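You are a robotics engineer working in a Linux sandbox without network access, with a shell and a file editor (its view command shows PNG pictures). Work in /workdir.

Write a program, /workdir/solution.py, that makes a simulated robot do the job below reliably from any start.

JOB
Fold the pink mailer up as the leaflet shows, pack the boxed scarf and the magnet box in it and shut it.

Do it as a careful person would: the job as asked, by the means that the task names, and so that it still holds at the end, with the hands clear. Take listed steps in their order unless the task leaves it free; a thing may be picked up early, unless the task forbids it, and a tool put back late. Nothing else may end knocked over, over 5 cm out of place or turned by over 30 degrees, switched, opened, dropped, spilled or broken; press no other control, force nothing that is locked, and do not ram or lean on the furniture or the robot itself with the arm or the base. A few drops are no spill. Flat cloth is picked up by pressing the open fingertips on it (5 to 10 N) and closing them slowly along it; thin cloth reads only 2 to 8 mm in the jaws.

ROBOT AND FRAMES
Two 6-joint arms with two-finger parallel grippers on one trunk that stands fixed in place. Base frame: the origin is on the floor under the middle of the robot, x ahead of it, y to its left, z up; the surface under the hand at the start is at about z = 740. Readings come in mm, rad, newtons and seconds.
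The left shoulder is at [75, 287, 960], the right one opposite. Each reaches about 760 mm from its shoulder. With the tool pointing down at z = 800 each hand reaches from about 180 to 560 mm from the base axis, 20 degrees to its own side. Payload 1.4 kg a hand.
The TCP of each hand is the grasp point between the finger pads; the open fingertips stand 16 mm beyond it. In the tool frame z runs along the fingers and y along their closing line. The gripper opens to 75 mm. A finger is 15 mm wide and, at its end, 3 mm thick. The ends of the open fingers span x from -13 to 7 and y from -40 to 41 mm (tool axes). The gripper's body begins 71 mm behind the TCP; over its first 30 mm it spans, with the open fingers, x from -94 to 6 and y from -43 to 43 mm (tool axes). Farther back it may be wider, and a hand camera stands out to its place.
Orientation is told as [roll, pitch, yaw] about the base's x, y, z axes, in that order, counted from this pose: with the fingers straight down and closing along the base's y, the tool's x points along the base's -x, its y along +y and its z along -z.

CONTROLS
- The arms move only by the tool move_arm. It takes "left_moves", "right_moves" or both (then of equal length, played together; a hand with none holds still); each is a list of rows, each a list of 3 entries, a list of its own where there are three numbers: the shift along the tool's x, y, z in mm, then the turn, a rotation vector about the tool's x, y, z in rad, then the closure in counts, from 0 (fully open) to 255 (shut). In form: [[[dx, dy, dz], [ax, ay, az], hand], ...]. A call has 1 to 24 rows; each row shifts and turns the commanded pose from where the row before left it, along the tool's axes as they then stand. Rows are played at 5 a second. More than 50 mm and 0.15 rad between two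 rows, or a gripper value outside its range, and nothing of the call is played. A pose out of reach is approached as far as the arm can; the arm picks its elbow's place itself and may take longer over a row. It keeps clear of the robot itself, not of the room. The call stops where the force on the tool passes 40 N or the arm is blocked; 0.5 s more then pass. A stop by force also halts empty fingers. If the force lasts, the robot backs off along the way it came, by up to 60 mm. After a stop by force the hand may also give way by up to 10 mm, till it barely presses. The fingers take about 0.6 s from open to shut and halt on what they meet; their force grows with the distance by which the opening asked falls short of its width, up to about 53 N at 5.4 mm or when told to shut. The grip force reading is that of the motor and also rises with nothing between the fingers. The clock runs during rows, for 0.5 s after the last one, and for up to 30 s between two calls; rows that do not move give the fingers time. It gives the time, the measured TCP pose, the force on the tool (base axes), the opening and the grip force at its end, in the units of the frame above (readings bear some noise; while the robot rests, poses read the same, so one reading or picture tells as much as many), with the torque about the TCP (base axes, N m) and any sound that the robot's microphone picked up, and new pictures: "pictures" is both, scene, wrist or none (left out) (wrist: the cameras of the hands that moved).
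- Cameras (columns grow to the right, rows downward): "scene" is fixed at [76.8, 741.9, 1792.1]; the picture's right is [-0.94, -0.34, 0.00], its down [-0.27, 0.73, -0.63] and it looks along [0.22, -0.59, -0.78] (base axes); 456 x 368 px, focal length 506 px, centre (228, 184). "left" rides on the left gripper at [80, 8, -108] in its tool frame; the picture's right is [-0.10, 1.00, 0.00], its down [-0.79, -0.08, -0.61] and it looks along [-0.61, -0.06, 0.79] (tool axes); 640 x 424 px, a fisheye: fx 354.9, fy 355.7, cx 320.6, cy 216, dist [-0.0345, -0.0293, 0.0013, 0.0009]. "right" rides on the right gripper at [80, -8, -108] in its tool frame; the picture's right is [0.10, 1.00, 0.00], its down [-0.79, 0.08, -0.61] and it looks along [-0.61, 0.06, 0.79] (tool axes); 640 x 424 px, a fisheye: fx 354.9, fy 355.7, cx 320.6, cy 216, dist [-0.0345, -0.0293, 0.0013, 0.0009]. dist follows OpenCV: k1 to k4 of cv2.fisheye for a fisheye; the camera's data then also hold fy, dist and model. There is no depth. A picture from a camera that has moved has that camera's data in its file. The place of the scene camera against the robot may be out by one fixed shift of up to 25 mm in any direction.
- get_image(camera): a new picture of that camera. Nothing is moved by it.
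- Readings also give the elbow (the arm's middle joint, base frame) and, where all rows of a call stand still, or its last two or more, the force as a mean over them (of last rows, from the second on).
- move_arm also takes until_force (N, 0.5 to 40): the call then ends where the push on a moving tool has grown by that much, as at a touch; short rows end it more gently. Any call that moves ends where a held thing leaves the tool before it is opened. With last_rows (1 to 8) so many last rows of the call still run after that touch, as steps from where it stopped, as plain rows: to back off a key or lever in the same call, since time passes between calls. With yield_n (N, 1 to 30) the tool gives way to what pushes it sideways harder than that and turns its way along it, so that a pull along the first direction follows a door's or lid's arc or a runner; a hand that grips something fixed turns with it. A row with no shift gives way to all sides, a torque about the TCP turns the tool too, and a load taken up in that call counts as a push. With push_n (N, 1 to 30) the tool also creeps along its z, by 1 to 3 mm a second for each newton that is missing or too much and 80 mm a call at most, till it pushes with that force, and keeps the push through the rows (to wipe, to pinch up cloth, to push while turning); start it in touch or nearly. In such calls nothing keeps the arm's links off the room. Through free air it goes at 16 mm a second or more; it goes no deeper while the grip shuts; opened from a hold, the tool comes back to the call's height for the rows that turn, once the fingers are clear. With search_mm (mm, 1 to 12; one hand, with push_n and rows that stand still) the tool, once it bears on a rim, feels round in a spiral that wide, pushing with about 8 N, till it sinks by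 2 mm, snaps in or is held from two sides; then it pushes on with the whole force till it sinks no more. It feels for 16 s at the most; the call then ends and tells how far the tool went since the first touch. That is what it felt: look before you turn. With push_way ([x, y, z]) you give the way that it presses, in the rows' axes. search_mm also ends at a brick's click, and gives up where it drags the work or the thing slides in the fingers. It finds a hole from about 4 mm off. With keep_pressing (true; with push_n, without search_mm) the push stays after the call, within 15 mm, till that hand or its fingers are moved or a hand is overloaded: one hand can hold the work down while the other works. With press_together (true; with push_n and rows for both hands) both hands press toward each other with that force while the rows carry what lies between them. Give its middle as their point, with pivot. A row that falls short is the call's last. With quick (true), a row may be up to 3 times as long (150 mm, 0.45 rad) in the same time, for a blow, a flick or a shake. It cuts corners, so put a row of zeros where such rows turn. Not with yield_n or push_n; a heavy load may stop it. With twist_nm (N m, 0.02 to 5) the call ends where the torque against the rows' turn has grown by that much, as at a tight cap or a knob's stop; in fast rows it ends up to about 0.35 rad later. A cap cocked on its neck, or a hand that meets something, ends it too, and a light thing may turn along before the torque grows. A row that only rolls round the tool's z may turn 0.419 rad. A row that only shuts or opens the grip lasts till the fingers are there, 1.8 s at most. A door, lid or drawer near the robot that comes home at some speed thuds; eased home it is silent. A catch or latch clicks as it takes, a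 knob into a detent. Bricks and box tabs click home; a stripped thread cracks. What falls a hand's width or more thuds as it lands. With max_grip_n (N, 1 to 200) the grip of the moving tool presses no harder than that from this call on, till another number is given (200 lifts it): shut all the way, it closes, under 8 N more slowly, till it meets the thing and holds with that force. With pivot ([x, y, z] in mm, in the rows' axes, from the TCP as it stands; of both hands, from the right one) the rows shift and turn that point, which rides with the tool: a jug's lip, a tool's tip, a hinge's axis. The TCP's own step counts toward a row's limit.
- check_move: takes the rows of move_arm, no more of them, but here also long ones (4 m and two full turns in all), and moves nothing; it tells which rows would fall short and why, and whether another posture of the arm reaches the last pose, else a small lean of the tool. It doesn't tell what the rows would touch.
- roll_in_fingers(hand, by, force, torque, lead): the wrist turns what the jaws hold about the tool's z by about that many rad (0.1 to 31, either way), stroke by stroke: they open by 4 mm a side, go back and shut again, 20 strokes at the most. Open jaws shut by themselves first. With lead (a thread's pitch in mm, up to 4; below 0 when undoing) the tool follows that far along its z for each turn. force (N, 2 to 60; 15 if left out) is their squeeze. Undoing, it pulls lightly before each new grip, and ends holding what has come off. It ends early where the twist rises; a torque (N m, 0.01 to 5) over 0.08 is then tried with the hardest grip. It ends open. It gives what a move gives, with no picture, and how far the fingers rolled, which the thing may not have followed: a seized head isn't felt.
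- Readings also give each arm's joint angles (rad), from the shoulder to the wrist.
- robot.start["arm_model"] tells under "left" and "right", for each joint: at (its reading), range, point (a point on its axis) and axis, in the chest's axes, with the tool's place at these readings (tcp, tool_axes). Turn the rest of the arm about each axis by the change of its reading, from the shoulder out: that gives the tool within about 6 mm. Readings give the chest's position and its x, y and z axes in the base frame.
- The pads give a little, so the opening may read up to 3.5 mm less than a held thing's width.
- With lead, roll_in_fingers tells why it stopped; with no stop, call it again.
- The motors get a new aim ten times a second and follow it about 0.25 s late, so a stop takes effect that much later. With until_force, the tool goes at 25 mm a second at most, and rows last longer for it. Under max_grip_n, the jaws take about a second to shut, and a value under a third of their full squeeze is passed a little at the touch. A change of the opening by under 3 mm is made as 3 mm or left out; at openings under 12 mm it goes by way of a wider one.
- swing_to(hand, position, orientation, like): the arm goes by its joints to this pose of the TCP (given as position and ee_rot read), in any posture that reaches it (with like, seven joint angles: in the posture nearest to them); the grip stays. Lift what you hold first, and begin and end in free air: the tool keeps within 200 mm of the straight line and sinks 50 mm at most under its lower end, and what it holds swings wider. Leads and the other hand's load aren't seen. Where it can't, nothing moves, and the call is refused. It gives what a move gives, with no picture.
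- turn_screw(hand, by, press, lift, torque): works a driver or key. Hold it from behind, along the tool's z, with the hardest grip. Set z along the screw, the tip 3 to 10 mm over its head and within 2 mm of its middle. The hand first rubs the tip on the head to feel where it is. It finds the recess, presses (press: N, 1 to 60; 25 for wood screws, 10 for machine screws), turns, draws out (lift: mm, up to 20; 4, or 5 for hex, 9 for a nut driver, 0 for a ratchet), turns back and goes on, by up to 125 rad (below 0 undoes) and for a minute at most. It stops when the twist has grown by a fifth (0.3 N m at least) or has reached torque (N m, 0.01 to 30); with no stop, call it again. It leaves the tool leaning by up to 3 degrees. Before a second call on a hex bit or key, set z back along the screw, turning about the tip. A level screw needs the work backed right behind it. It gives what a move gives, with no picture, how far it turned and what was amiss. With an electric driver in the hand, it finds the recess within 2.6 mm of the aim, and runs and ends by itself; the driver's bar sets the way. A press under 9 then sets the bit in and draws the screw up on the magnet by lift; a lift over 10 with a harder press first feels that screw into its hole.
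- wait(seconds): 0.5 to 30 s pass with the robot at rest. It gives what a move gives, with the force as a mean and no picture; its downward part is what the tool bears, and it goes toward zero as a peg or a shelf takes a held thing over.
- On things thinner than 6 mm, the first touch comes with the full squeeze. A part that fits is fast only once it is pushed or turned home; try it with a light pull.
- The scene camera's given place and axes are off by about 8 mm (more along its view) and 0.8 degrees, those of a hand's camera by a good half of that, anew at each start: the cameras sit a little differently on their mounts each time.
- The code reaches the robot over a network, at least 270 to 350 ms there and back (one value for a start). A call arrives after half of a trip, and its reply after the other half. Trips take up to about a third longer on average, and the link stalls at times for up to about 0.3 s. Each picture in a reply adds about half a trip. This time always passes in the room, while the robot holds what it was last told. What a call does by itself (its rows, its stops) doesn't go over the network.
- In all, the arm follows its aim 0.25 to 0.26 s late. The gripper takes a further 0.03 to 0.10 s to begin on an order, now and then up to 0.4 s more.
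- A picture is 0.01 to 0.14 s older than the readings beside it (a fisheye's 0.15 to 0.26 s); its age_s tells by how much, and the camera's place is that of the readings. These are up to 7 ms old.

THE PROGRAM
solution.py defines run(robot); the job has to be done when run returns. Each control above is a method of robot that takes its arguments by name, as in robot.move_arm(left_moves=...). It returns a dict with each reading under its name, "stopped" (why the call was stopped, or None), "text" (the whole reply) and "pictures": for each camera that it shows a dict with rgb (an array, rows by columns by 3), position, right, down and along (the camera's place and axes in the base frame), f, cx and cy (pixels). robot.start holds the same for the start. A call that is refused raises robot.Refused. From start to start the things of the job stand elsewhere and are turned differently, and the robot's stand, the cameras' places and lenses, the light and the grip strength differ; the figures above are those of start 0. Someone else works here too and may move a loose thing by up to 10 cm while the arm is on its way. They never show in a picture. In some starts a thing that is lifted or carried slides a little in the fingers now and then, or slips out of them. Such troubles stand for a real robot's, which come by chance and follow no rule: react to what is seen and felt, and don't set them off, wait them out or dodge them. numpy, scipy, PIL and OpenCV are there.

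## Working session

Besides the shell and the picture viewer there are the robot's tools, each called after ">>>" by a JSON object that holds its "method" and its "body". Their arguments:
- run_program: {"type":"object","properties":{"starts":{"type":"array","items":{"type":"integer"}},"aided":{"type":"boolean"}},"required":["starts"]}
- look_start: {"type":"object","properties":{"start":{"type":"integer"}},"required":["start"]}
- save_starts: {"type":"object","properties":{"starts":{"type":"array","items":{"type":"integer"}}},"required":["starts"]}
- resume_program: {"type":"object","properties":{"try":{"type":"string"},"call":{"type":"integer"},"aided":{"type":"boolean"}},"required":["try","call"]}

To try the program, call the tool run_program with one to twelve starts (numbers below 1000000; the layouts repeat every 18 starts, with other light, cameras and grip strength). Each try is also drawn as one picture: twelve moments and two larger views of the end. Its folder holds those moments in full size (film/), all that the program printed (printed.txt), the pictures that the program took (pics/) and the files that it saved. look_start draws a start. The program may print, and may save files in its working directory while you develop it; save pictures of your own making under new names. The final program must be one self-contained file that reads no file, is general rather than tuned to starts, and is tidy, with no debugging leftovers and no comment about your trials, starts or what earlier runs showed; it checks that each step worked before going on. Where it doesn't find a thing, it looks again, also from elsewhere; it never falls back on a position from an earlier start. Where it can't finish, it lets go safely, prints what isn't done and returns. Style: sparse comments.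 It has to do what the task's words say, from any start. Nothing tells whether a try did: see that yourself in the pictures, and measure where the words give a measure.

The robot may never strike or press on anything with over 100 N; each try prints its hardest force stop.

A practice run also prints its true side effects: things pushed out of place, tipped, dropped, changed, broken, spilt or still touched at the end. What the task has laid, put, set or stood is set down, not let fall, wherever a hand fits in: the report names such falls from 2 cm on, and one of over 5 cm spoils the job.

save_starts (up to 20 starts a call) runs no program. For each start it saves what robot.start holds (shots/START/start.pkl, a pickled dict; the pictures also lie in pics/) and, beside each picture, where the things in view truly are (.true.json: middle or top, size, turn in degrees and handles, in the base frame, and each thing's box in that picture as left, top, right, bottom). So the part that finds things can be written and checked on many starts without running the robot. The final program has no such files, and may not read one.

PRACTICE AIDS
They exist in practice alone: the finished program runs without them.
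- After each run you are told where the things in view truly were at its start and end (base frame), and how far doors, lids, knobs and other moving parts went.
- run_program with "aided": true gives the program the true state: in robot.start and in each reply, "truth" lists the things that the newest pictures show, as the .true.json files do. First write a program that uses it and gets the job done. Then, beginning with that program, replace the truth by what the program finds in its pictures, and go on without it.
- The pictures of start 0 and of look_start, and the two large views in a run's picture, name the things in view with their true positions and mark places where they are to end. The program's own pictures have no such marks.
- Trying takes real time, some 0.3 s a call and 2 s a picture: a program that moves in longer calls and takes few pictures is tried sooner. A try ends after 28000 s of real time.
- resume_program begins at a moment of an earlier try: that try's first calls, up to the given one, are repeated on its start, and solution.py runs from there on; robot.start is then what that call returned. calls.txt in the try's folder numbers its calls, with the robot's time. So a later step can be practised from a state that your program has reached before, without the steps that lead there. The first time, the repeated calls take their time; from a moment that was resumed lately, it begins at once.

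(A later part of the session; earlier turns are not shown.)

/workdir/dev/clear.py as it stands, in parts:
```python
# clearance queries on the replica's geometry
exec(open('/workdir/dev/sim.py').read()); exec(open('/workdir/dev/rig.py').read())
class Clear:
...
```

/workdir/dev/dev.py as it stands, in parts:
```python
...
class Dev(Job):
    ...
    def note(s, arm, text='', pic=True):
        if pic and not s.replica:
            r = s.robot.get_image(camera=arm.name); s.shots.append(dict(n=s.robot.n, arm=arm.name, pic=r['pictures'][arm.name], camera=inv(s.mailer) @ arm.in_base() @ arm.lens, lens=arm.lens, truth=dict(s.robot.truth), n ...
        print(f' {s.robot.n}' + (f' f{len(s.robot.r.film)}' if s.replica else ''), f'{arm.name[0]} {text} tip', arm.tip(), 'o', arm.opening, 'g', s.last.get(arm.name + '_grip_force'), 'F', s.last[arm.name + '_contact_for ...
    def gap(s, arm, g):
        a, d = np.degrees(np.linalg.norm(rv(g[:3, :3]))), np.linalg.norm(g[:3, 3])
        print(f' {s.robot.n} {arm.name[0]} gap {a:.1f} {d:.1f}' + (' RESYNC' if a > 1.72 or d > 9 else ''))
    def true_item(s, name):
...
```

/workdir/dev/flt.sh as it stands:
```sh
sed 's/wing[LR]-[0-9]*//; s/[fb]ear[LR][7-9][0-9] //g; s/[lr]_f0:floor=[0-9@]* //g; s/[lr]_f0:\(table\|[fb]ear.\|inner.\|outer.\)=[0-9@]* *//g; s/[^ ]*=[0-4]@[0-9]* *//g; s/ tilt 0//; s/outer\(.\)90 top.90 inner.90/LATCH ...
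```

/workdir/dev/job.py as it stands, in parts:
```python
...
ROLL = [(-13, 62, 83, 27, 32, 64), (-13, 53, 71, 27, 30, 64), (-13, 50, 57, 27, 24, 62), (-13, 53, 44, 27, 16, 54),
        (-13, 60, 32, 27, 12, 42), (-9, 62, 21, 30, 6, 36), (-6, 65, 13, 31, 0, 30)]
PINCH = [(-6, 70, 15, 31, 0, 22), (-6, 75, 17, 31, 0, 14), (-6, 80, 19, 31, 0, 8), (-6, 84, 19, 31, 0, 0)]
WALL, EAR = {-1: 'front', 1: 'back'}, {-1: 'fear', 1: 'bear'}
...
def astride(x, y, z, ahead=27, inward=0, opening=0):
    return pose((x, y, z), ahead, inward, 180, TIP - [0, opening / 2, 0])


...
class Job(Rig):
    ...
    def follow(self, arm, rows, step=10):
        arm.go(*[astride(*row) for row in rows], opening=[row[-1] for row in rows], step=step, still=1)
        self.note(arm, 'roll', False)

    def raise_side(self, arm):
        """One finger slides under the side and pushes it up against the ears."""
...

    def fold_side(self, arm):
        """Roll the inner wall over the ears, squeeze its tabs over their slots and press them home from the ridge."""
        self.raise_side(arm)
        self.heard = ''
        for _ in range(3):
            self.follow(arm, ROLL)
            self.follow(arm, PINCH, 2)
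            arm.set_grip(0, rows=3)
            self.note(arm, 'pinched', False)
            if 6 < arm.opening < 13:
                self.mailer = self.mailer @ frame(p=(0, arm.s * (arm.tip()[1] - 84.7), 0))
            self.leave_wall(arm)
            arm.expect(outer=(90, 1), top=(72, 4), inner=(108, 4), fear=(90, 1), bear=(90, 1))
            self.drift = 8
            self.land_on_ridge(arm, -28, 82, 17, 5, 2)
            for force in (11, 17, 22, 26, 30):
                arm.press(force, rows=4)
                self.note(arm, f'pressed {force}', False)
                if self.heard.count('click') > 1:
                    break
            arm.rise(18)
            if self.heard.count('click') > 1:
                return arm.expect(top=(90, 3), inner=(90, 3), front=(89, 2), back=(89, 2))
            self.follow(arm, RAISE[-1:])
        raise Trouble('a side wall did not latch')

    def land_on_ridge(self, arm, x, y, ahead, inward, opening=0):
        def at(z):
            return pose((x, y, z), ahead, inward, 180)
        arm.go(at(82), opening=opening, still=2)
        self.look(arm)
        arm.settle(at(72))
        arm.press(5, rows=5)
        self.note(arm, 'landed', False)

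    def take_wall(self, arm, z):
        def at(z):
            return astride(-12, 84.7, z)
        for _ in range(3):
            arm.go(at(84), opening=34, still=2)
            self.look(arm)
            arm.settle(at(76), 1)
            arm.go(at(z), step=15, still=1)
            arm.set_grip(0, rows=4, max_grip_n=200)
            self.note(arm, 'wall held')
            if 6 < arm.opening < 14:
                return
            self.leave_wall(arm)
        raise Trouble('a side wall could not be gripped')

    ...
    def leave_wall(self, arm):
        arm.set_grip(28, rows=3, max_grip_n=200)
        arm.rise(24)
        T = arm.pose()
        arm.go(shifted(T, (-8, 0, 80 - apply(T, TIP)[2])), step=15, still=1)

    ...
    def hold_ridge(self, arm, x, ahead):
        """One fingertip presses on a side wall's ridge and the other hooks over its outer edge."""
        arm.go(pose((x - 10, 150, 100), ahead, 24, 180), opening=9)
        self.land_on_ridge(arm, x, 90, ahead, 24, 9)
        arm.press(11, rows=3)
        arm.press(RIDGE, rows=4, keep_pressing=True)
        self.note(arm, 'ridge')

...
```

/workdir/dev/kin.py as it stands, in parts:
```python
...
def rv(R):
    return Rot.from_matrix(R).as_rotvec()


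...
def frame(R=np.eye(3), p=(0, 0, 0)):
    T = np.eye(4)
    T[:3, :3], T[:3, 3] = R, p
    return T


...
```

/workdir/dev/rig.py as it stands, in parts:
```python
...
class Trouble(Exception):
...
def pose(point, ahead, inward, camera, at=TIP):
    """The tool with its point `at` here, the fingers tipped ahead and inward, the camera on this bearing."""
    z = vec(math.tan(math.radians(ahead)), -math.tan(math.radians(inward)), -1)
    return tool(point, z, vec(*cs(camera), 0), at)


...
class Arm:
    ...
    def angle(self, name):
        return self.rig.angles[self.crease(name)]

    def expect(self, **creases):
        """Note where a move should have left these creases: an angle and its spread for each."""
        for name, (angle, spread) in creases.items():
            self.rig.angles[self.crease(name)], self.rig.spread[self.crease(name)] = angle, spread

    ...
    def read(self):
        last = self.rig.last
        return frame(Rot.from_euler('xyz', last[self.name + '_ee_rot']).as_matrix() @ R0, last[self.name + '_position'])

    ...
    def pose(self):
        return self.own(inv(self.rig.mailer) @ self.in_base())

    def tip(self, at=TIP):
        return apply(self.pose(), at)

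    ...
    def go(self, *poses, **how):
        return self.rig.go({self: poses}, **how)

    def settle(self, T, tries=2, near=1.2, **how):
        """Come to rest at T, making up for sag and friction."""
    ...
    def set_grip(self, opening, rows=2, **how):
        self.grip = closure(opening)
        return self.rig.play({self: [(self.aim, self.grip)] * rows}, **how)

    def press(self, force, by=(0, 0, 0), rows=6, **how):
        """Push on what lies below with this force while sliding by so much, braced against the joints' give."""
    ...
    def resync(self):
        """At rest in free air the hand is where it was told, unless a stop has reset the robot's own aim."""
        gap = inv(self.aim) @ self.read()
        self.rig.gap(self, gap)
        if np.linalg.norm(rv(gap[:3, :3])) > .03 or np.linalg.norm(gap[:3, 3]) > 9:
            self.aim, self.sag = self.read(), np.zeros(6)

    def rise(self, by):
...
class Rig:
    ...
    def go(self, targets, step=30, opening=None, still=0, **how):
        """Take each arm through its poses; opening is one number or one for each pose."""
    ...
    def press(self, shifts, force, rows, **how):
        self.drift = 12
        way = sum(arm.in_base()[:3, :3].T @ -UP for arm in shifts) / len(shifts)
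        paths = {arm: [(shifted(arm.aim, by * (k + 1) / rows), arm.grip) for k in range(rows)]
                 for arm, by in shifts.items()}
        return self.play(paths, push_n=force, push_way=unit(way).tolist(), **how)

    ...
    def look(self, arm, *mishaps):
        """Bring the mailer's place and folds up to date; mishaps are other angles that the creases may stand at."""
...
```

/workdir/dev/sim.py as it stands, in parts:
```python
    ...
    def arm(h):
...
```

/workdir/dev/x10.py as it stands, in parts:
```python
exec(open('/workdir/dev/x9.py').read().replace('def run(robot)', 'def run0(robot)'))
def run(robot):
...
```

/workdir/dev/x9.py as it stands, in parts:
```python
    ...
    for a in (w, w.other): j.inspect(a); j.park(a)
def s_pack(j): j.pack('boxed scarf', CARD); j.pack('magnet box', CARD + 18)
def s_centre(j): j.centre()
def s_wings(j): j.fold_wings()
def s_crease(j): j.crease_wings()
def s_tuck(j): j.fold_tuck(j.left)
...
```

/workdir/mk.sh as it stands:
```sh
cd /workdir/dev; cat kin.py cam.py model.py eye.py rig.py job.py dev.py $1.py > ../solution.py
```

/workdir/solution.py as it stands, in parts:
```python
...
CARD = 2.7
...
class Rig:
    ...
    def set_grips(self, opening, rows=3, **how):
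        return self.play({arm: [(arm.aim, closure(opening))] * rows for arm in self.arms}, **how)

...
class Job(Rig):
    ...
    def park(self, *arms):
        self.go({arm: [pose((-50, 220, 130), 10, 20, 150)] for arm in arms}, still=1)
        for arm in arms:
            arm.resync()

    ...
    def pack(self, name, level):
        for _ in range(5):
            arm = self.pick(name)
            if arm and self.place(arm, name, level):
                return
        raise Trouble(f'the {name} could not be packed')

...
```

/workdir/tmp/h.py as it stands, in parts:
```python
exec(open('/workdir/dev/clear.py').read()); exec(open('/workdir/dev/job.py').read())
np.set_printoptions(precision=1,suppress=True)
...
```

```bash
cd /workdir && grep -h ' gap ' runs/038_*/out.txt | awk '{print int($4*5)/5}' | sort -n | uniq -c | tr '\n' ' '; echo; grep -h ' gap ' runs/038_*/out.txt | awk '{print int($5)}' | sort -n | uniq -c | tr '\n' ' '; echo; grep -l 'gap 4.6' runs/038_*/out.txt; grep -h -B9 'gap 4.6' runs/038_*/out.txt | cut -c1-200; for s in 0 3 7 9 12 13; do grep '===' runs/038_start$s/out.txt | awk '{printf "%s:%s ", $2, $6}'; grep -c NOTFOUND runs/038_start$s/out.txt; done; grep -h '^   !' runs/038_*/out.txt | sed 's/^ *! [0-9]* //; s/[0-9][0-9]*/N/g' | cut -c1-110 | sort | uniq -c | sort -rn
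```

```text
      1 0.4       7 0.6      30 0.8      25 1      22 1.2      15 1.4       9 1.6       5 1.8       2 2       1 2.2       1 4.6 
      3 0      18 1      28 2      30 3      19 4       9 5      10 6       1 7 
runs/038_start9/out.txt
 85 r look 170/199 tip [-52.6 143.2  74. ] moved [-5.2  2.2  0.1] fearR20 front45 bearL-13 bearR-6 back79 wingR-20 M [406.0, 80.0] -2 tilt 0 est [410.  73.] -3
 90 r look 192/220 tip [-83.4 133.3  63.2] moved [-3.1 -2.1  3.4] fearR20 front45 bearL-13 bearR-6 back79 wingR-20 M [406.0, 80.0] -2 tilt 0 est [413.  74.] -2
 93 r grip tip [-74.2  99.1  34.1] o 2.0 g 55.1 F [1.6, -2.4, 4.0] fearR20 front50 bearL-13 bearR-6 back79 wingR-20 M [406.0, 80.0] -2 tilt 0
 94 r turn 120 tip [-39.5 100.1  37.5] o 2.0 g 55.5 F [-5.8, -10.0, 7.5] fearR-19 front121 bearL-13 bearR-6 back79 wingR-20 M [406.0, 80.0] -3 tilt 0
 95 r turn 157 tip [-26.3  98.1  30.5] o 3.1 g 55.0 F [1.3, -9.7, 16.7] fearL-45 fearR-35 front151 bearL-13 bearR-6 back75 wingR-20 M [407.0, 80.0] -3 tilt 0
   ! 97 the left forearm leant on something, up to 6 N
   ! 97 stopped in row 12 (left hand): the force on the tool passed its limit at 42 N (the readings are from after the stop); the commanded pose is now the measured one
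 99 r turn 97 tip [-58.7  98.6  38.4] o 2.0 g 55.4 F [1.3, 2.4, -3.5] fearL-24 fearR-22 front134 bearL-12 bearR-6 back71 wingR-20 M [392.0, 78.0] -10 tilt 2
 102 r look 173/238 tip [-24.  144.5  64.6] moved [34.6 -2.7 -5.3] fearL-24 fearR-6 front90 bearL-12 bearR-6 back71 wingR-20 M [392.0, 78.0] -10 tilt 0 est [398.  66.] -10
 104 r gap 4.6 7.4 RESYNC
s_survey:11 s_back:117 s_front:240 s_ears1:340 s_ears2:464 0
s_survey:40 s_back:161 s_front:281 s_ears1:380 s_ears2:504 0
s_survey:11 s_back:136 s_front:258 s_ears1:356 s_ears2:478 2
s_survey:10 s_back:109 s_front:271 s_ears1:370 s_ears2:490 s_side1:610 0
s_survey:39 s_back:136 s_front:258 s_ears1:342 s_ears2:477 0
s_survey:37 s_back:176 s_front:293 s_ears1:375 s_ears2:541 0
      6 stopped in row N (right hand): the force on the tool passed its limit at N N (the readings are from after the 
      4 stopped in row N (left hand): the force on the tool passed its limit at N N (the readings are from after the s
      1 the left forearm leant on something, up to N N
      1 stopped in row N (right hand): the held thing left the tool; the commanded pose is now the measured one
      1 heard: click, click
```

```bash
cd /workdir && python - <<'E'
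import re
p='dev/job.py'; s=open(p).read()
a=s.index("    def fold_side(self, arm):"); b=s.index("    def take_wall(self, arm, z):")
s=s[:a]+'''    def fold_side(self, arm):
        """Roll the inner wall over the ears, start its tabs in their slots and press them home from the ridge."""
        self.raise_side(arm)
        self.heard = ''
        for roll in (ROLL, REROLL, REROLL, REROLL, REROLL):
            self.follow(arm, roll)
            self.start_tabs(arm)
            arm.expect(outer=(90, 1), top=(78, 4), inner=(102, 4), fear=(90, 1), bear=(90, 1))
            self.over_ridge(arm, -28, 82, 17, 5, 2, dict(outer=52, top=53, inner=66))
            if arm.angle('outer') > 75:
                for force in (5, 11, 17, 22):
                    arm.press(force, rows=5 if force < 9 else 3)
                    self.note(arm, f'ridge {force}', False)
                arm.rise(18)
            if self.heard.count('click') > 1:
                return arm.expect(top=(86, 3), inner=(94, 3), front=(89, 2), back=(89, 2))
        raise Trouble('a side wall did not latch')

    def start_tabs(self, arm):
        """A light pinch brings the tabs over their slots, and sliding down the wall draws them in."""
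        self.follow(arm, PINCH, 2)
        arm.set_grip(0, rows=5, max_grip_n=16)
        self.note(arm, 'pinched', False)
        if 6 < arm.opening < 12:
            self.mailer = self.mailer @ frame(p=(0, arm.s * (arm.tip()[1] - 84.7), 0))
            for force in (12, 20, 26):
                if 'click' not in self.heard and arm.tip()[2] > 7:
                    arm.press(force, rows=5)
                    self.note(arm, f'slid {force}', False)
        self.leave_wall(arm)
        self.drift = 8

    def over_ridge(self, arm, x, y, ahead, inward, opening, *mishaps):
        def at(z):
            return pose((x, y, z), ahead, inward, 180)
        arm.go(at(82), opening=opening, still=2)
        self.look(arm, *mishaps)
        arm.settle(at(72))

'''+s[b:]
s=s.replace("""PINCH = [(-6, 70, 15, 31, 0, 22), (-6, 75, 17, 31, 0, 14), (-6, 80, 19, 31, 0, 8), (-6, 84, 19, 31, 0, 0)]""",
"""REROLL = [(-13, 100, 94, 27, 32, 75), (-13, 60, 84, 27, 32, 75), (-13, 30, 78, 27, 32, 75), (-13, 35, 60, 27, 25, 64),
          (-13, 42, 44, 27, 16, 54), (-13, 54, 32, 27, 12, 42), *ROLL[-2:]]
PINCH = [(-6, 70, 15, 31, 0, 22), (-6, 74, 19, 31, 0, 17), (-6, 77.5, 24, 31, 0, 13)]""")
s=s.replace("""        self.land_on_ridge(arm, x, 90, ahead, 24, 9)
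        arm.press(11, rows=3)
""","""        self.over_ridge(arm, x, 90, ahead, 24, 9)
        arm.press(5, rows=5)
        arm.press(11, rows=3)
""")
open(p,'w').write(s)
p='dev/rig.py'; s=open(p).read()
s=s.replace("np.linalg.norm(rv(gap[:3, :3])) > .03 or np.linalg.norm(gap[:3, 3]) > 9","np.linalg.norm(rv(gap[:3, :3])) > .045 or np.linalg.norm(gap[:3, 3]) > 10")
open(p,'w').write(s)
p='dev/dev.py'; s=open(p).read()
s=s.replace("""print(f' {s.robot.n} {arm.name[0]} gap {a:.1f} {d:.1f}' + (' RESYNC' if a > 1.72 or d > 9 else ''))""","""if a > 2.58 or d > 10: print(f' {s.robot.n} {arm.name[0]} gap {a:.1f} {d:.1f} RESYNC')""")
open(p,'w').write(s)
E
ls tmp/st_* | tr '\n' ' ' | cut -c1-1500; cat dev/rep.py | cut -c1-250
```

```text
tmp/st_a_s_b90.pkl tmp/st_a_s_back.pkl tmp/st_a_s_bear.pkl tmp/st_a_s_blift.pkl tmp/st_a_s_bover.pkl tmp/st_a_s_bwedge.pkl tmp/st_a_s_centre.pkl tmp/st_a_s_crease.pkl tmp/st_a_s_ears1.pkl tmp/st_a_s_ears2.pkl tmp/st_a_s_f90.pkl tmp/st_a_s_fear.pkl tmp/st_a_s_flift.pkl tmp/st_a_s_fover.pkl tmp/st_a_s_front.pkl tmp/st_a_s_in.pkl tmp/st_a_s_lower.pkl tmp/st_a_s_nudge.pkl tmp/st_a_s_pack.pkl tmp/st_a_s_seat.pkl tmp/st_a_s_shut.pkl tmp/st_a_s_side.pkl tmp/st_a_s_side1.pkl tmp/st_a_s_side2.pkl tmp/st_a_s_slide.pkl tmp/st_a_s_square.pkl tmp/st_a_s_survey.pkl tmp/st_a_s_tuck.pkl tmp/st_a_s_wing.pkl tmp/st_a_s_wings.pkl tmp/st_b_s_back.pkl tmp/st_b_s_centre.pkl tmp/st_b_s_crease.pkl tmp/st_b_s_ears1.pkl tmp/st_b_s_ears2.pkl tmp/st_b_s_fear.pkl tmp/st_b_s_flift.pkl tmp/st_b_s_fover.pkl tmp/st_b_s_front.pkl tmp/st_b_s_in.pkl tmp/st_b_s_lower.pkl tmp/st_b_s_nudge.pkl tmp/st_b_s_pack.pkl tmp/st_b_s_seat.pkl tmp/st_b_s_shut.pkl tmp/st_b_s_side1.pkl tmp/st_b_s_side2.pkl tmp/st_b_s_square.pkl tmp/st_b_s_survey.pkl tmp/st_b_s_tuck.pkl tmp/st_b_s_wings.pkl tmp/st_c_s_back.pkl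 tmp/st_c_s_centre.pkl tmp/st_c_s_crease.pkl tmp/st_c_s_ears1.pkl tmp/st_c_s_ears2.pkl tmp/st_c_s_fover.pkl tmp/st_c_s_front.pkl tmp/st_c_s_in.pkl tmp/st_c_s_lower.pkl tmp/st_c_s_nudge.pkl tmp/st_c_s_pack.pkl tmp/st_c_s_seat.pkl tmp/st_c_s_shut.pkl tmp/st_c_s_side1.pkl tmp/st_c_s_side2.pkl tmp/st_c_s_square.pkl tmp/st_c_s_survey.pkl tmp/st_c_s_tuck.pkl tmp/st_c_s_wings.pkl tmp/st_d_s_back.pkl tmp/st_d_s_centre.pkl tmp/st_d
# exec this to run the program's parts in the replica
exec(open('/workdir/dev/sim.py').read())
_N=NAMES
for _f in ('eye','rig','job','dev'): exec(compile(open(f'/workdir/dev/{_f}.py').read(),_f,'exec'))
def use(f): exec(compile(open(f'/workdir/dev/{f}.py').read(),f,'exec'),globals())
def fresh(**kw):
    s=Sim(**kw); return Dev(s)
def resumed(z):
    j=Dev(Sim.load(z['sim'])); j.restore(z); return j
def preset(j,rest=None,**a):
    s=j.robot.r
    for n,v in a.items():
        k=CREASES.index(n); s.d.qpos[s.ca[k]]=math.radians(v); s.z['rest'][k]=u=v if rest is None else rest; s.z['mx'][k]=10+.8*abs(u)
    s.wait(.5)
```

```bash
cd /workdir && cat > tmp/ov.py <<'E'
def sprung(self, arm):
    self.raise_side(arm); self.heard=''
    self.follow(arm, ROLL); arm.set_grip(60); arm.go(astride(-13,50,85,27,20,64)); self.note(arm,'sprung')
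    arm.go(pose((-28,82,82),17,5,180),opening=2); self.note(arm,'sprung')
    for r in REROLL: self.follow(arm,[r])
    self.start_tabs(arm); self.note(arm,'end'); assert 'click' in self.heard
Job.fold_side=sprung
E
time SAVE=0 W=170 SHOW='===|hits|!|sprung|roll|pinched|end|slid' python dev/var.py x9 s_ears2 s_side1 ac "exec(open('tmp/ov.py').read())" | sh dev/flt.sh | sed 's/ M \[.*//; s/ g None//; s/front[0-9]* back[0-9]* //'; time SAVE=0 W=170 SHOW='===|hits|!' python dev/var.py x9 s_ears2 s_seat ac | sh dev/flt.sh
```

```text
## exec(open('tmp/ov.py').read())
a  191 f95 r roll tip [-11.8  98.5  77. ] o 64.2 g 0.6857341244883628 F [8.1, -5.6, 1.8]  outerR85 topR28 innerR17 M 
a  193 f108 r roll tip [-7.5 73.1 13.5] o 30.1 g 0.8611705611282332 F [-6.7, -2.7, 8.0]  outerR88 topR104 innerR54 M 
a  195 f114 r sprung tip [-12.6  75.   71.6] o 61.1 g 10.764742698357509 F [2.8, 5.3, -13.1] outerL9  outerR59 topR70
a  196 f117 r sprung tip [-14.2  64.7  87.4] o 53.7 g 53.0 F [-3.3, -1.6, -0.8] lid-7 outerL16  bearR115 outerR65 topR7 inner
a  197 f124 r roll tip [-15.1 130.1  73.7] o 75.0 g 2.0247625798219815e-10 F [-4.0, 2.9, 4.8] fearL45 outerL3  outerR48 topR4
a  198 f130 r roll tip [-11.9  94.8  63.4] o 75.0 g 0.38219959892080624 F [0.6, -4.9, 6.9] fearL47 outerL3  outerR73 topR46 i
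a  199 f134 r roll tip [-8.6 79.8 53.2] o 75.2 g 2.1699750885464937 F [-2.7, -15.6, 16.3] fearL48 outerL3  outerR90 topR46 in
a  200 f137 r roll tip [-2.8 79.8 44.6] o 64.6 g 4.522513787585353 F [6.0, -12.9, 5.1] fearL50 outerL3  outerR90 topR46 inner
a  201 f140 r roll tip [-4.5 81.6 36.8] o 54.5 g 3.656900534279771 F [5.1, -9.2, 6.6] fearL51 outerL3  outerR90 topR55 innerR
a  202 f143 r roll tip [-5.2 87.  30.1] o 42.4 g 3.512196497721561 F [1.3, -8.9, 13.4] fearL51 outerL3  outerR90 topR64 inner
a  203 f146 r roll tip [-5.4 89.4 20.9] o 36.2 g 3.2731513973017172 F [1.1, -7.1, 12.1] fearL51 outerL3  outerR90 topR70 inne
a  204 f148 r roll tip [-5.  95.5 15.2] o 30.6 g 6.28792998542184 F [-9.0, -13.7, 14.8] fearL52 outerL3  outerR90 topR76 inne
a  205 f157 r roll tip [ -7.  100.   21.4] o 13.4 g 4.514205459159626 F [-0.9, -8.4, -6.4] fearL61 outerL3  outerR90 topR90 i
a  206 f162 r pinched tip [ -7.4 100.8  22. ] o 10.7 g 16.991726033174288 F [-2.4, -11.4, -1.9] fearL62 outerL3  outerR90 top
a  209 f172 r end tip [-18.4  74.   80.7] o 27.9 g 7.787548383930698e-12 F [1.1, -1.8, -7.0] fearL54 outerL3  outerR90 topR90
a === s_side1 call 223 t 369 outerL3  LATCHR
a    hits GAP fing-1_2-fing1_1=27@118 GAP fing-1_2-fing1_2=9@111 GAP fing-1_2-rail=16@108 r_f0:outerR
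c  197 f95 r roll tip [-12.9  98.3  76.3] o 64.2 g 0.6011835965452974 F [8.7, -3.8, 1.5]  outerR85 topR29 innerR19 M 
c  199 f108 r roll tip [-8.  74.3 13.2] o 30.1 g 0.7887591509233403 F [-6.7, -4.0, 7.4]  outerR88 topR104 innerR55 M 
c  201 f114 r sprung tip [-13.1  74.5  70.7] o 60.9 g 8.525598694970085 F [0.9, 5.5, -12.9] outerL9  outerR59 topR68 
c  202 f117 r sprung tip [-15.4  64.4  86.9] o 53.3 g 53.0 F [-3.8, -1.9, -1.4] lid-8 outerL16  bearR119 outerR66 innerR119 w
c  203 f124 r roll tip [-14.6 129.8  74.2] o 75.0 g 1.2520558811957017e-07 F [-2.5, 1.6, 4.8] outerL6  outerR44 topR3
c  204 f129 r roll tip [-12.7  93.   64.3] o 75.1 g 0.521825768536246 F [1.5, -4.8, 6.4] outerL5  outerR64 topR40 inn
c  205 f133 r roll tip [-7.  76.9 53.1] o 75.2 g 2.323817300433575 F [3.7, -10.7, 6.0] fearL66 outerL2  outerR90 topR40 inner
c  206 f136 r roll tip [-7.8 78.9 41.1] o 64.5 g 3.9650490940307463 F [9.5, -8.7, -0.8] fearL60  outerR90 topR43 innerR67
c  207 f139 r roll tip [-8.6 81.4 34.8] o 54.5 g 3.376984753443139 F [8.2, -7.8, 4.7] fearL60  outerR90 topR52 innerR71
c  208 f142 r roll tip [-8.2 86.7 29.8] o 42.4 g 3.2694087203520894 F [0.8, -8.9, 15.2] fearL61  outerR90 topR59 innerR78
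c  209 f145 r roll tip [-7.  89.3 20.8] o 36.2 g 3.25417708816542 F [0.9, -6.8, 13.0] fearL61  outerR90 topR66 innerR83
c  210 f147 r roll tip [-6.  95.3 15.7] o 30.6 g 5.780430300903163 F [-9.7, -14.3, 16.8] fearL61  outerR90 topR72 innerR90 M 
c  211 f156 r roll tip [ -7.  101.   21.1] o 13.5 g 6.003786832372299 F [0.5, -9.3, -5.6] outerL2  outerR90 topR76 in
c  212 f161 r pinched tip [ -7.3 101.6  21.8] o 10.8 g 17.03377519817964 F [-0.5, -12.7, -1.6] outerL2  outerR90 topR
c  213 f166 r slid 12 tip [-8.3 84.5 16.1] o 12.3 g 17.037883883324696 F [5.4, -12.4, 14.9] fearL66 outerL2  outerR90 topR91 
c  216 f178 r end tip [-21.5  72.8  80.6] o 27.9 g 1.1425527191022411e-11 F [0.7, -1.8, -6.4] fearL67 outerL3  outerR90 topR9
c === s_side1 call 230 t 377 outerL3  LATCHR
c    hits GAP fing-1_2-fing1_1=20@117 GAP fing-1_2-fing1_2=11@112 GAP fing-1_2-rail=15@108 r_f0:outer
a === s_side1 call 222 t 366 front89 back89  LATCHR
a    hits GAP fing-1_2-fing1_1=38@101 GAP fing-1_2-fing1_2=29@105 GAP fing-1_2-rail=16@108 r_f0:outer
a === s_side2 call 257 t 417 front88 back89 LATCHL  outerR90 topR91 innerR91
a    hits l_f1:innerL=5@293 GAP w2-w2=29@324 
a === s_seat call 269 t 436 front88 back83 lid-15 LATCHL  LATCHR
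a    hits GAP w2-w2=32@419
c === s_side1 call 228 t 373 front89 back90  LATCHR
c    hits GAP fing-1_2-fing1_1=38@101 GAP fing-1_2-fing1_2=29@105 GAP fing-1_2-rail=15@108 r_f0:outerR
c === s_side2 call 263 t 424 front89 back89 LATCHL  outerR90 topR91 innerR91
c    hits l_f1:innerL=11@298 GAP w2-w2=31@325 
c === s_seat call 275 t 443 front88 back83 lid-15 LATCHL  LATCHR
c    hits GAP w2-w2=35@419
real	0m11.695s
user	0m22.122s
sys	0m0.144s

real	0m21.503s
user	0m40.862s
sys	0m0.115s
```

```bash
cd /workdir && python - <<'E'
p='dev/x9.py'; s=open(p).read()
s=s.replace("""def s_pack(j): j.pack('boxed scarf', CARD); j.pack('magnet box', CARD + 18)""","""def s_pack(j):
    try: j.pack('boxed scarf', CARD); j.pack('magnet box', CARD + 18)
    except Trouble as e:
        print('=== PACK FAILED', e); j.set_grips(60, max_grip_n=200); j.park(*j.arms)""")
open(p,'w').write(s)
E
time W=200 SHOW='===|!' python dev/var.py x9 s_ears2 s_shut acde | sh dev/flt.sh; sh mk.sh x9; python -c "import ast;ast.parse(open('/workdir/solution.py').read())"
```

```text
a === s_side1 call 222 t 366 front89 back89  LATCHR
a === s_side2 call 257 t 417 front88 back89 LATCHL  outerR90 topR91 innerR91
a === s_seat call 269 t 436 front88 back83 lid-15 LATCHL  LATCHR
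a === s_pack call 319 t 506 front85 back83 lid-15 LATCHL  LATCHR
a === s_centre call 341 t 532 front85 back83 lid-15 LATCHL  LATCHR
a === s_wings call 354 t 553 front85 back91 lid-10 LATCHL wingL46 LATCHR wingR46
a === s_crease call 369 t 575 front85 back88 lid-10 LATCHL wingL98 LATCHR wingR100
a === s_tuck call 388 t 604 front85 back90 lid-10 tuck53 LATCHL wingL98 LATCHR wingR99
a === s_in call 412 t 644 front81 back91 lid92 tuck87 LATCHL wingL97 LATCHR wingR98
a === s_shut call 424 t 662 front81 back91 lid92 tuck87 LATCHL wingL97 LATCHR wingR98
c === s_side1 call 228 t 373 front89 back90  LATCHR
c === s_side2 call 263 t 424 front89 back89 LATCHL  outerR90 topR91 innerR91
c === s_seat call 275 t 443 front88 back83 lid-15 LATCHL  LATCHR
c === s_pack call 326 t 512 front88 back83 lid-15 LATCHL  LATCHR
c === s_centre call 347 t 537 front88 back83 lid-16 LATCHL  LATCHR
c === s_wings call 360 t 558 front87 back91 lid-12 LATCHL wingL47 LATCHR wingR45
c === s_crease call 376 t 582 front87 back88 lid-12 LATCHL wingL99 LATCHR wingR100
c === s_tuck call 395 t 610 front87 back90 lid-12 tuck53 LATCHL wingL99 LATCHR wingR99
c === s_in call 419 t 651 front81 back91 lid92 tuck87 LATCHL wingL98 LATCHR wingR98
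c === s_shut call 431 t 668 front81 back91 lid92 tuck87 LATCHL wingL98 LATCHR wingR98
d === s_side1 call 224 t 367 front90 back89 LATCHL 
d === s_side2 call 260 t 419 front89 back89 outerL90 topL91 innerL91 LATCHR 
d === s_seat call 272 t 438 front89 back83 lid-16 LATCHL LATCHR 
d === s_pack call 320 t 505 front89 back83 lid-16 LATCHL LATCHR 
d === s_centre call 341 t 529 front89 back83 lid-16 LATCHL LATCHR 
d    ! 342 right hand out of reach row 10
d === s_wings call 354 t 550 front88 back90 lid-7 LATCHL wingL45 LATCHR wingR47
d === s_crease call 370 t 574 front88 back87 lid-6 LATCHL wingL99 LATCHR wingR100
d === s_tuck call 389 t 602 front88 back88 lid-7 tuck53 LATCHL wingL98 LATCHR wingR99
d === s_in call 413 t 642 front81 back91 lid90 tuck88 LATCHL wingL98 LATCHR wingR99
d === s_shut call 425 t 659 front81 back91 lid92 tuck87 LATCHL wingL98 LATCHR wingR98
multiprocessing.pool.RemoteTraceback: 
"""
Traceback (most recent call last):
  File "/workdir/dev/var.py", line 12, in one
    j=fresh(**CASES[tag]) if frm=='-' else resumed(pickle.load(open(f'/workdir/tmp/st_{tag}_{frm}.pkl','rb')))
                                                               ~~~~^^^^^^^^^^^^^^^^^^^^^^^^^^^^^^^^^^^^^^^^^
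FileNotFoundError: [Errno 2] No such file or directory: '/workdir/tmp/st_e_s_ears2.pkl'
"""

The above exception was the direct cause of the following exception:

Traceback (most recent call last):
  File "/workdir/dev/var.py", line 27, in <module>
    for (t,o),r in zip(jobs,P.imap(one,jobs,1)):
                   ~~~^^^^^^^^^^^^^^^^^^^^^^^^^
FileNotFoundError: [Errno 2] No such file or directory: '/workdir/tmp/st_e_s_ears2.pkl'

real	2m4.562s
user	3m4.354s
sys	0m0.132s
```

>>> {"method": "run_program", "body": {"starts": [0,1,2,3,7,9,10,12,13,16], "aided": true}}

```text
start 0: the program ran to its end; ended at 1142 s after 569 calls; force stops 4, the hardest at 44 N; side effects: none; picture: runs/039_start0/film.png
truly, at the start (base frame, mm): pink mailer middle [331.0, -80.0, 741.0], turned -90.0 degrees; boxed scarf middle [385.0, 270.0, 749.0], turned -118.0 degrees; pink mailer inside top [335.0, -80.0, 743.0], turned -90.0 degrees; magnet box middle [381.0, -399.0, 748.0], turned -89.0 degrees; pink mailer right front ear middle [248.0, -189.0, 741.0], turned to -0.0 degrees (shut 90.0, open 0.0); pink mailer left front ear middle [248.0, 29.0, 741.0], turned to -0.0 degrees (shut 90.0, open 0.0); pink mailer right outer wall middle [331.0, -199.0, 741.0], turned to -0.0 degrees (shut 90.0, open 0.0); pink mailer right wall top middle [331.0, -233.0, 741.0], turned to 0.0 degrees (shut 90.0, open 0.0); pink mailer left wall top middle [331.0, 73.0, 741.0], turned to 0.0 degrees (shut 90.0, open 0.0); pink mailer left outer wall middle [331.0, 39.0, 741.0], turned to -0.0 degrees (shut 90.0, open 0.0); pink mailer left inner wall middle [331.0, 106.0, 741.0], turned to 0.0 degrees (shut 90.0, open 0.0); pink mailer front wall middle [247.0,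 -80.0, 741.0], turned to 0.0 degrees (shut 90.0, open 0.0); pink mailer right inner wall middle [331.0, -266.0, 741.0], turned to 0.0 degrees (shut 90.0, open 0.0); pink mailer right back ear middle [414.0, -189.0, 741.0], turned to 0.0 degrees (shut 90.0, open 0.0); pink mailer back wall middle [416.0, -80.0, 741.0], turned to -0.0 degrees (shut 90.0, open 0.0); pink mailer left back ear middle [414.0, 29.0, 741.0], turned to 0.0 degrees (shut 90.0, open 0.0)
truly, at the end (base frame, mm): pink mailer middle [502.0, -58.0, 741.0], turned -78.0 degrees; boxed scarf middle [526.0, -49.0, 752.0], turned -78.0 degrees; pink mailer inside top [506.0, -57.0, 743.0], turned -78.0 degrees; magnet box middle [530.0, -51.0, 769.0], turned -78.0 degrees; pink mailer left lid wing middle [517.0, 42.0, 854.0], turned to 36.8 degrees (shut 90.0, open 0.0); pink mailer right wall top middle [520.0, -142.0, 803.0], turned to 85.5 degrees (shut 90.0, open 0.0); pink mailer left wall top middle [485.0, 25.0, 802.0], turned to 93.5 degrees (shut 90.0, open 0.0); pink mailer front wall middle [449.0, -70.0, 772.0], turned to 89.6 degrees (shut 90.0, open 0.0); pink mailer right lid wing middle [556.0, -143.0, 854.0], turned to 39.7 degrees (shut 90.0, open 0.0); pink mailer right inner wall middle [519.0, -138.0, 773.0], turned to 93.8 degrees (shut 90.0, open 0.0); pink mailer right outer wall middle [521.0, -145.0, 772.0], turned to 89.6 degrees (shut 90.0, open 0.0); pink mailer left outer wall middle [484.0, 28.0, 772.0], turned to 89.6 degrees (shut 90.0, open 0.0); pink mailer left inner wall middle [485.0, 21.0, 772.0], turned to 85.8 degrees (shut 90.0, open 0.0); pink mailer tuck flap middle [519.0, -55.0, 913.0], turned to 70.3 degrees (shut 90.0, open 0.0); pink mailer lid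 middle [550.0, -48.0, 855.0], turned to 6.0 degrees (shut 90.0, open 0.0); pink mailer back wall middle [555.0, -47.0, 772.0], turned to 89.8 degrees (shut 90.0, open 0.0)
truly, parts that move: pink mailer right front ear turns from 90 (shut) to 0 (open) degrees: -0 at the start, -40.6 to 159.1 on the way, 89.5 at the end; pink mailer left front ear turns from 90 (shut) to 0 (open) degrees: -0 at the start, -32 to 159.2 on the way, 89.5 at the end; pink mailer right outer wall turns from 90 (shut) to 0 (open) degrees: -0 at the start, -0 to 90.4 on the way, 89.6 at the end; pink mailer right wall top turns from 90 (shut) to 0 (open) degrees: 0 at the start, 0 to 98.5 on the way, 85.5 at the end; pink mailer left wall top turns from 90 (shut) to 0 (open) degrees: 0 at the start, -0.1 to 98.6 on the way, 93.5 at the end; pink mailer left outer wall turns from 90 (shut) to 0 (open) degrees: -0 at the start, -0.1 to 90.4 on the way, 89.6 at the end; pink mailer left inner wall turns from 90 (shut) to 0 (open) degrees: 0 at the start, -0.6 to 109.9 on the way, 85.8 at the end; pink mailer front wall turns from 90 (shut) to 0 (open) degrees: 0 at the start, 0 to 149.9 on the way, 89.6 at the end

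start 1: the program ran to its end; ended at 1056 s after 526 calls; force stops 1, the hardest at 40 N; side effects: none; picture: runs/039_start1/film.png
truly, at the start (base frame, mm): pink mailer middle [431.0, 20.0, 741.0], turned -90.0 degrees; boxed scarf middle [508.0, 365.0, 749.0], turned -76.0 degrees; pink mailer inside top [435.0, 20.0, 743.0], turned -90.0 degrees; magnet box middle [501.0, -305.0, 748.0], turned -91.0 degrees; pink mailer right front ear middle [348.0, -89.0, 741.0], turned to -0.0 degrees (shut 90.0, open 0.0); pink mailer front wall middle [347.0, 20.0, 741.0], turned to 0.0 degrees (shut 90.0, open 0.0); pink mailer right outer wall middle [431.0, -99.0, 741.0], turned to -0.0 degrees (shut 90.0, open 0.0); pink mailer right wall top middle [431.0, -133.0, 741.0], turned to 0.0 degrees (shut 90.0, open 0.0); pink mailer right inner wall middle [431.0, -166.0, 741.0], turned to 0.0 degrees (shut 90.0, open 0.0); pink mailer left front ear middle [348.0, 129.0, 741.0], turned to -0.0 degrees (shut 90.0, open 0.0); pink mailer right back ear middle [514.0, -88.0, 741.0], turned to 0.0 degrees (shut 90.0, open 0.0); pink mailer back wall middle [516.0, 20.0, 741.0], turned to -0.0 degrees (shut 90.0, open 0.0); pink mailer left outer wall middle [431.0, 139.0, 741.0], turned to -0.0 degrees (shut 90.0, open 0.0); pink mailer left wall top middle [431.0, 173.0, 741.0], turned to 0.0 degrees (shut 90.0, open 0.0); pink mailer left inner wall middle [431.0, 206.0, 741.0], turned to 0.0 degrees (shut 90.0, open 0.0); pink mailer left back ear middle [514.0, 129.0, 741.0], turned to 0.0 degrees (shut 90.0, open 0.0)
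truly, at the end (base frame, mm): pink mailer middle [383.0, 11.0, 741.0], turned -80.0 degrees; boxed scarf middle [381.0, 6.0, 752.0], turned -80.0 degrees; pink mailer inside top [387.0, 11.0, 743.0], turned -80.0 degrees; magnet box middle [384.0, 3.0, 769.0], turned -82.0 degrees; pink mailer right lid wing middle [457.0, -77.0, 855.0], turned to 0.8 degrees (shut 90.0, open 0.0); pink mailer right wall top middle [398.0, -73.0, 802.0], turned to 93.2 degrees (shut 90.0, open 0.0); pink mailer left lid wing middle [409.0, 110.0, 856.0], turned to 41.8 degrees (shut 90.0, open 0.0); pink mailer left wall top middle [368.0, 95.0, 803.0], turned to 86.3 degrees (shut 90.0, open 0.0); pink mailer right outer wall middle [399.0, -76.0, 772.0], turned to 89.6 degrees (shut 90.0, open 0.0); pink mailer right inner wall middle [398.0, -69.0, 772.0], turned to 86.1 degrees (shut 90.0, open 0.0); pink mailer left outer wall middle [368.0, 98.0, 772.0], turned to 89.5 degrees (shut 90.0, open 0.0); pink mailer right back ear middle [428.0, -68.0, 771.0], turned to 89.5 degrees (shut 90.0, open 0.0); pink mailer left inner wall middle [369.0, 91.0, 773.0], turned to 93.0 degrees (shut 90.0, open 0.0); pink mailer tuck flap middle [416.0, 17.0, 909.0], turned to 87.7 degrees (shut 90.0, open 0.0); pink mailer lid middle [440.0, 21.0, 855.0], turned to -2.2 degrees (shut 90.0, open 0.0); pink mailer front wall middle [330.0, 1.0, 772.0], turned to 89.6 degrees (shut 90.0, open 0.0)
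truly, parts that move: pink mailer right front ear turns from 90 (shut) to 0 (open) degrees: -0 at the start, -33.4 to 158.6 on the way, 89.5 at the end; pink mailer front wall turns from 90 (shut) to 0 (open) degrees: 0 at the start, 0 to 150.2 on the way, 89.6 at the end; pink mailer right outer wall turns from 90 (shut) to 0 (open) degrees: -0 at the start, -0.1 to 90.4 on the way, 89.6 at the end; pink mailer right wall top turns from 90 (shut) to 0 (open) degrees: 0 at the start, -0.1 to 98.2 on the way, 93.2 at the end; pink mailer right inner wall turns from 90 (shut) to 0 (open) degrees: 0 at the start, -0.8 to 110.1 on the way, 86.1 at the end; pink mailer left front ear turns from 90 (shut) to 0 (open) degrees: -0 at the start, -41.8 to 162.6 on the way, 89.5 at the end; pink mailer right back ear turns from 90 (shut) to 0 (open) degrees: 0 at the start, -27.9 to 149.3 on the way, 89.5 at the end; pink mailer back wall turns from 90 (shut) to 0 (open) degrees: -0 at the start, -0 to 148.9 on the way, 89.3 at the end

start 2: the program ran to its end; ended at 994 s after 501 calls; force stops 1, the hardest at 40 N; side effects: mailer right side is still touched; mailer right roll is still touched; mailer right inner is still touched; picture: runs/039_start2/film.png
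truly, at the start (base frame, mm): pink mailer middle [381.0, -30.0, 741.0], turned -90.0 degrees; boxed scarf middle [441.0, 331.0, 749.0], turned -101.0 degrees; pink mailer inside top [385.0, -30.0, 743.0], turned -90.0 degrees; magnet box middle [411.0, -353.0, 748.0], turned -110.0 degrees; pink mailer right front ear middle [298.0, -139.0, 741.0], turned to -0.0 degrees (shut 90.0, open 0.0); pink mailer left front ear middle [298.0, 79.0, 741.0], turned to -0.0 degrees (shut 90.0, open 0.0); pink mailer left wall top middle [381.0, 123.0, 741.0], turned to 0.0 degrees (shut 90.0, open 0.0); pink mailer left inner wall middle [381.0, 156.0, 741.0], turned to 0.0 degrees (shut 90.0, open 0.0); pink mailer left outer wall middle [381.0, 89.0, 741.0], turned to -0.0 degrees (shut 90.0, open 0.0); pink mailer right outer wall middle [381.0, -149.0, 741.0], turned to -0.0 degrees (shut 90.0, open 0.0); pink mailer right wall top middle [381.0, -183.0, 741.0], turned to 0.0 degrees (shut 90.0, open 0.0); pink mailer right inner wall middle [381.0, -216.0, 741.0], turned to 0.0 degrees (shut 90.0, open 0.0); pink mailer front wall middle [297.0, -30.0, 741.0], turned to 0.0 degrees (shut 90.0, open 0.0); pink mailer left back ear middle [464.0, 79.0, 741.0], turned to 0.0 degrees (shut 90.0, open 0.0); pink mailer right back ear middle [464.0, -139.0, 741.0], turned to 0.0 degrees (shut 90.0, open 0.0); pink mailer back wall middle [466.0, -30.0, 741.0], turned to -0.0 degrees (shut 90.0, open 0.0)
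truly, at the end (base frame, mm): pink mailer middle [318.0, -143.0, 798.0], turned -64.0 degrees; boxed scarf middle [319.0, -138.0, 808.0], turned -63.0 degrees; pink mailer inside top [322.0, -141.0, 799.0], turned -64.0 degrees; magnet box middle [411.0, -353.0, 748.0], turned -110.0 degrees; pink mailer right wall top middle [350.0, -206.0, 875.0], turned to 92.6 degrees (shut 90.0, open 0.0); pink mailer right front ear middle [326.0, -226.0, 844.0], turned to 89.5 degrees (shut 90.0, open 0.0); pink mailer right outer wall middle [354.0, -215.0, 846.0], turned to 89.6 degrees (shut 90.0, open 0.0); pink mailer right inner wall middle [351.0, -209.0, 845.0], turned to 87.5 degrees (shut 90.0, open 0.0); pink mailer right lid wing middle [404.0, -183.0, 930.0], turned to -4.5 degrees (shut 90.0, open 0.0); pink mailer front wall middle [267.0, -162.0, 827.0], turned to 89.7 degrees (shut 90.0, open 0.0); pink mailer back wall middle [364.0, -113.0, 828.0], turned to 89.5 degrees (shut 90.0, open 0.0); pink mailer lid middle [359.0, -96.0, 909.0], turned to -2.5 degrees (shut 90.0, open 0.0); pink mailer tuck flap middle [333.0, -96.0, 966.0], turned to 80.4 degrees (shut 90.0, open 0.0); pink mailer left wall top middle [275.0, -57.0, 840.0], turned to 86.7 degrees (shut 90.0, open 0.0); pink mailer left inner wall middle [280.0, -66.0, 812.0], turned to 92.6 degrees (shut 90.0, open 0.0); pink mailer left outer wall middle [277.0, -60.0, 810.0], turned to 89.5 degrees (shut 90.0, open 0.0)
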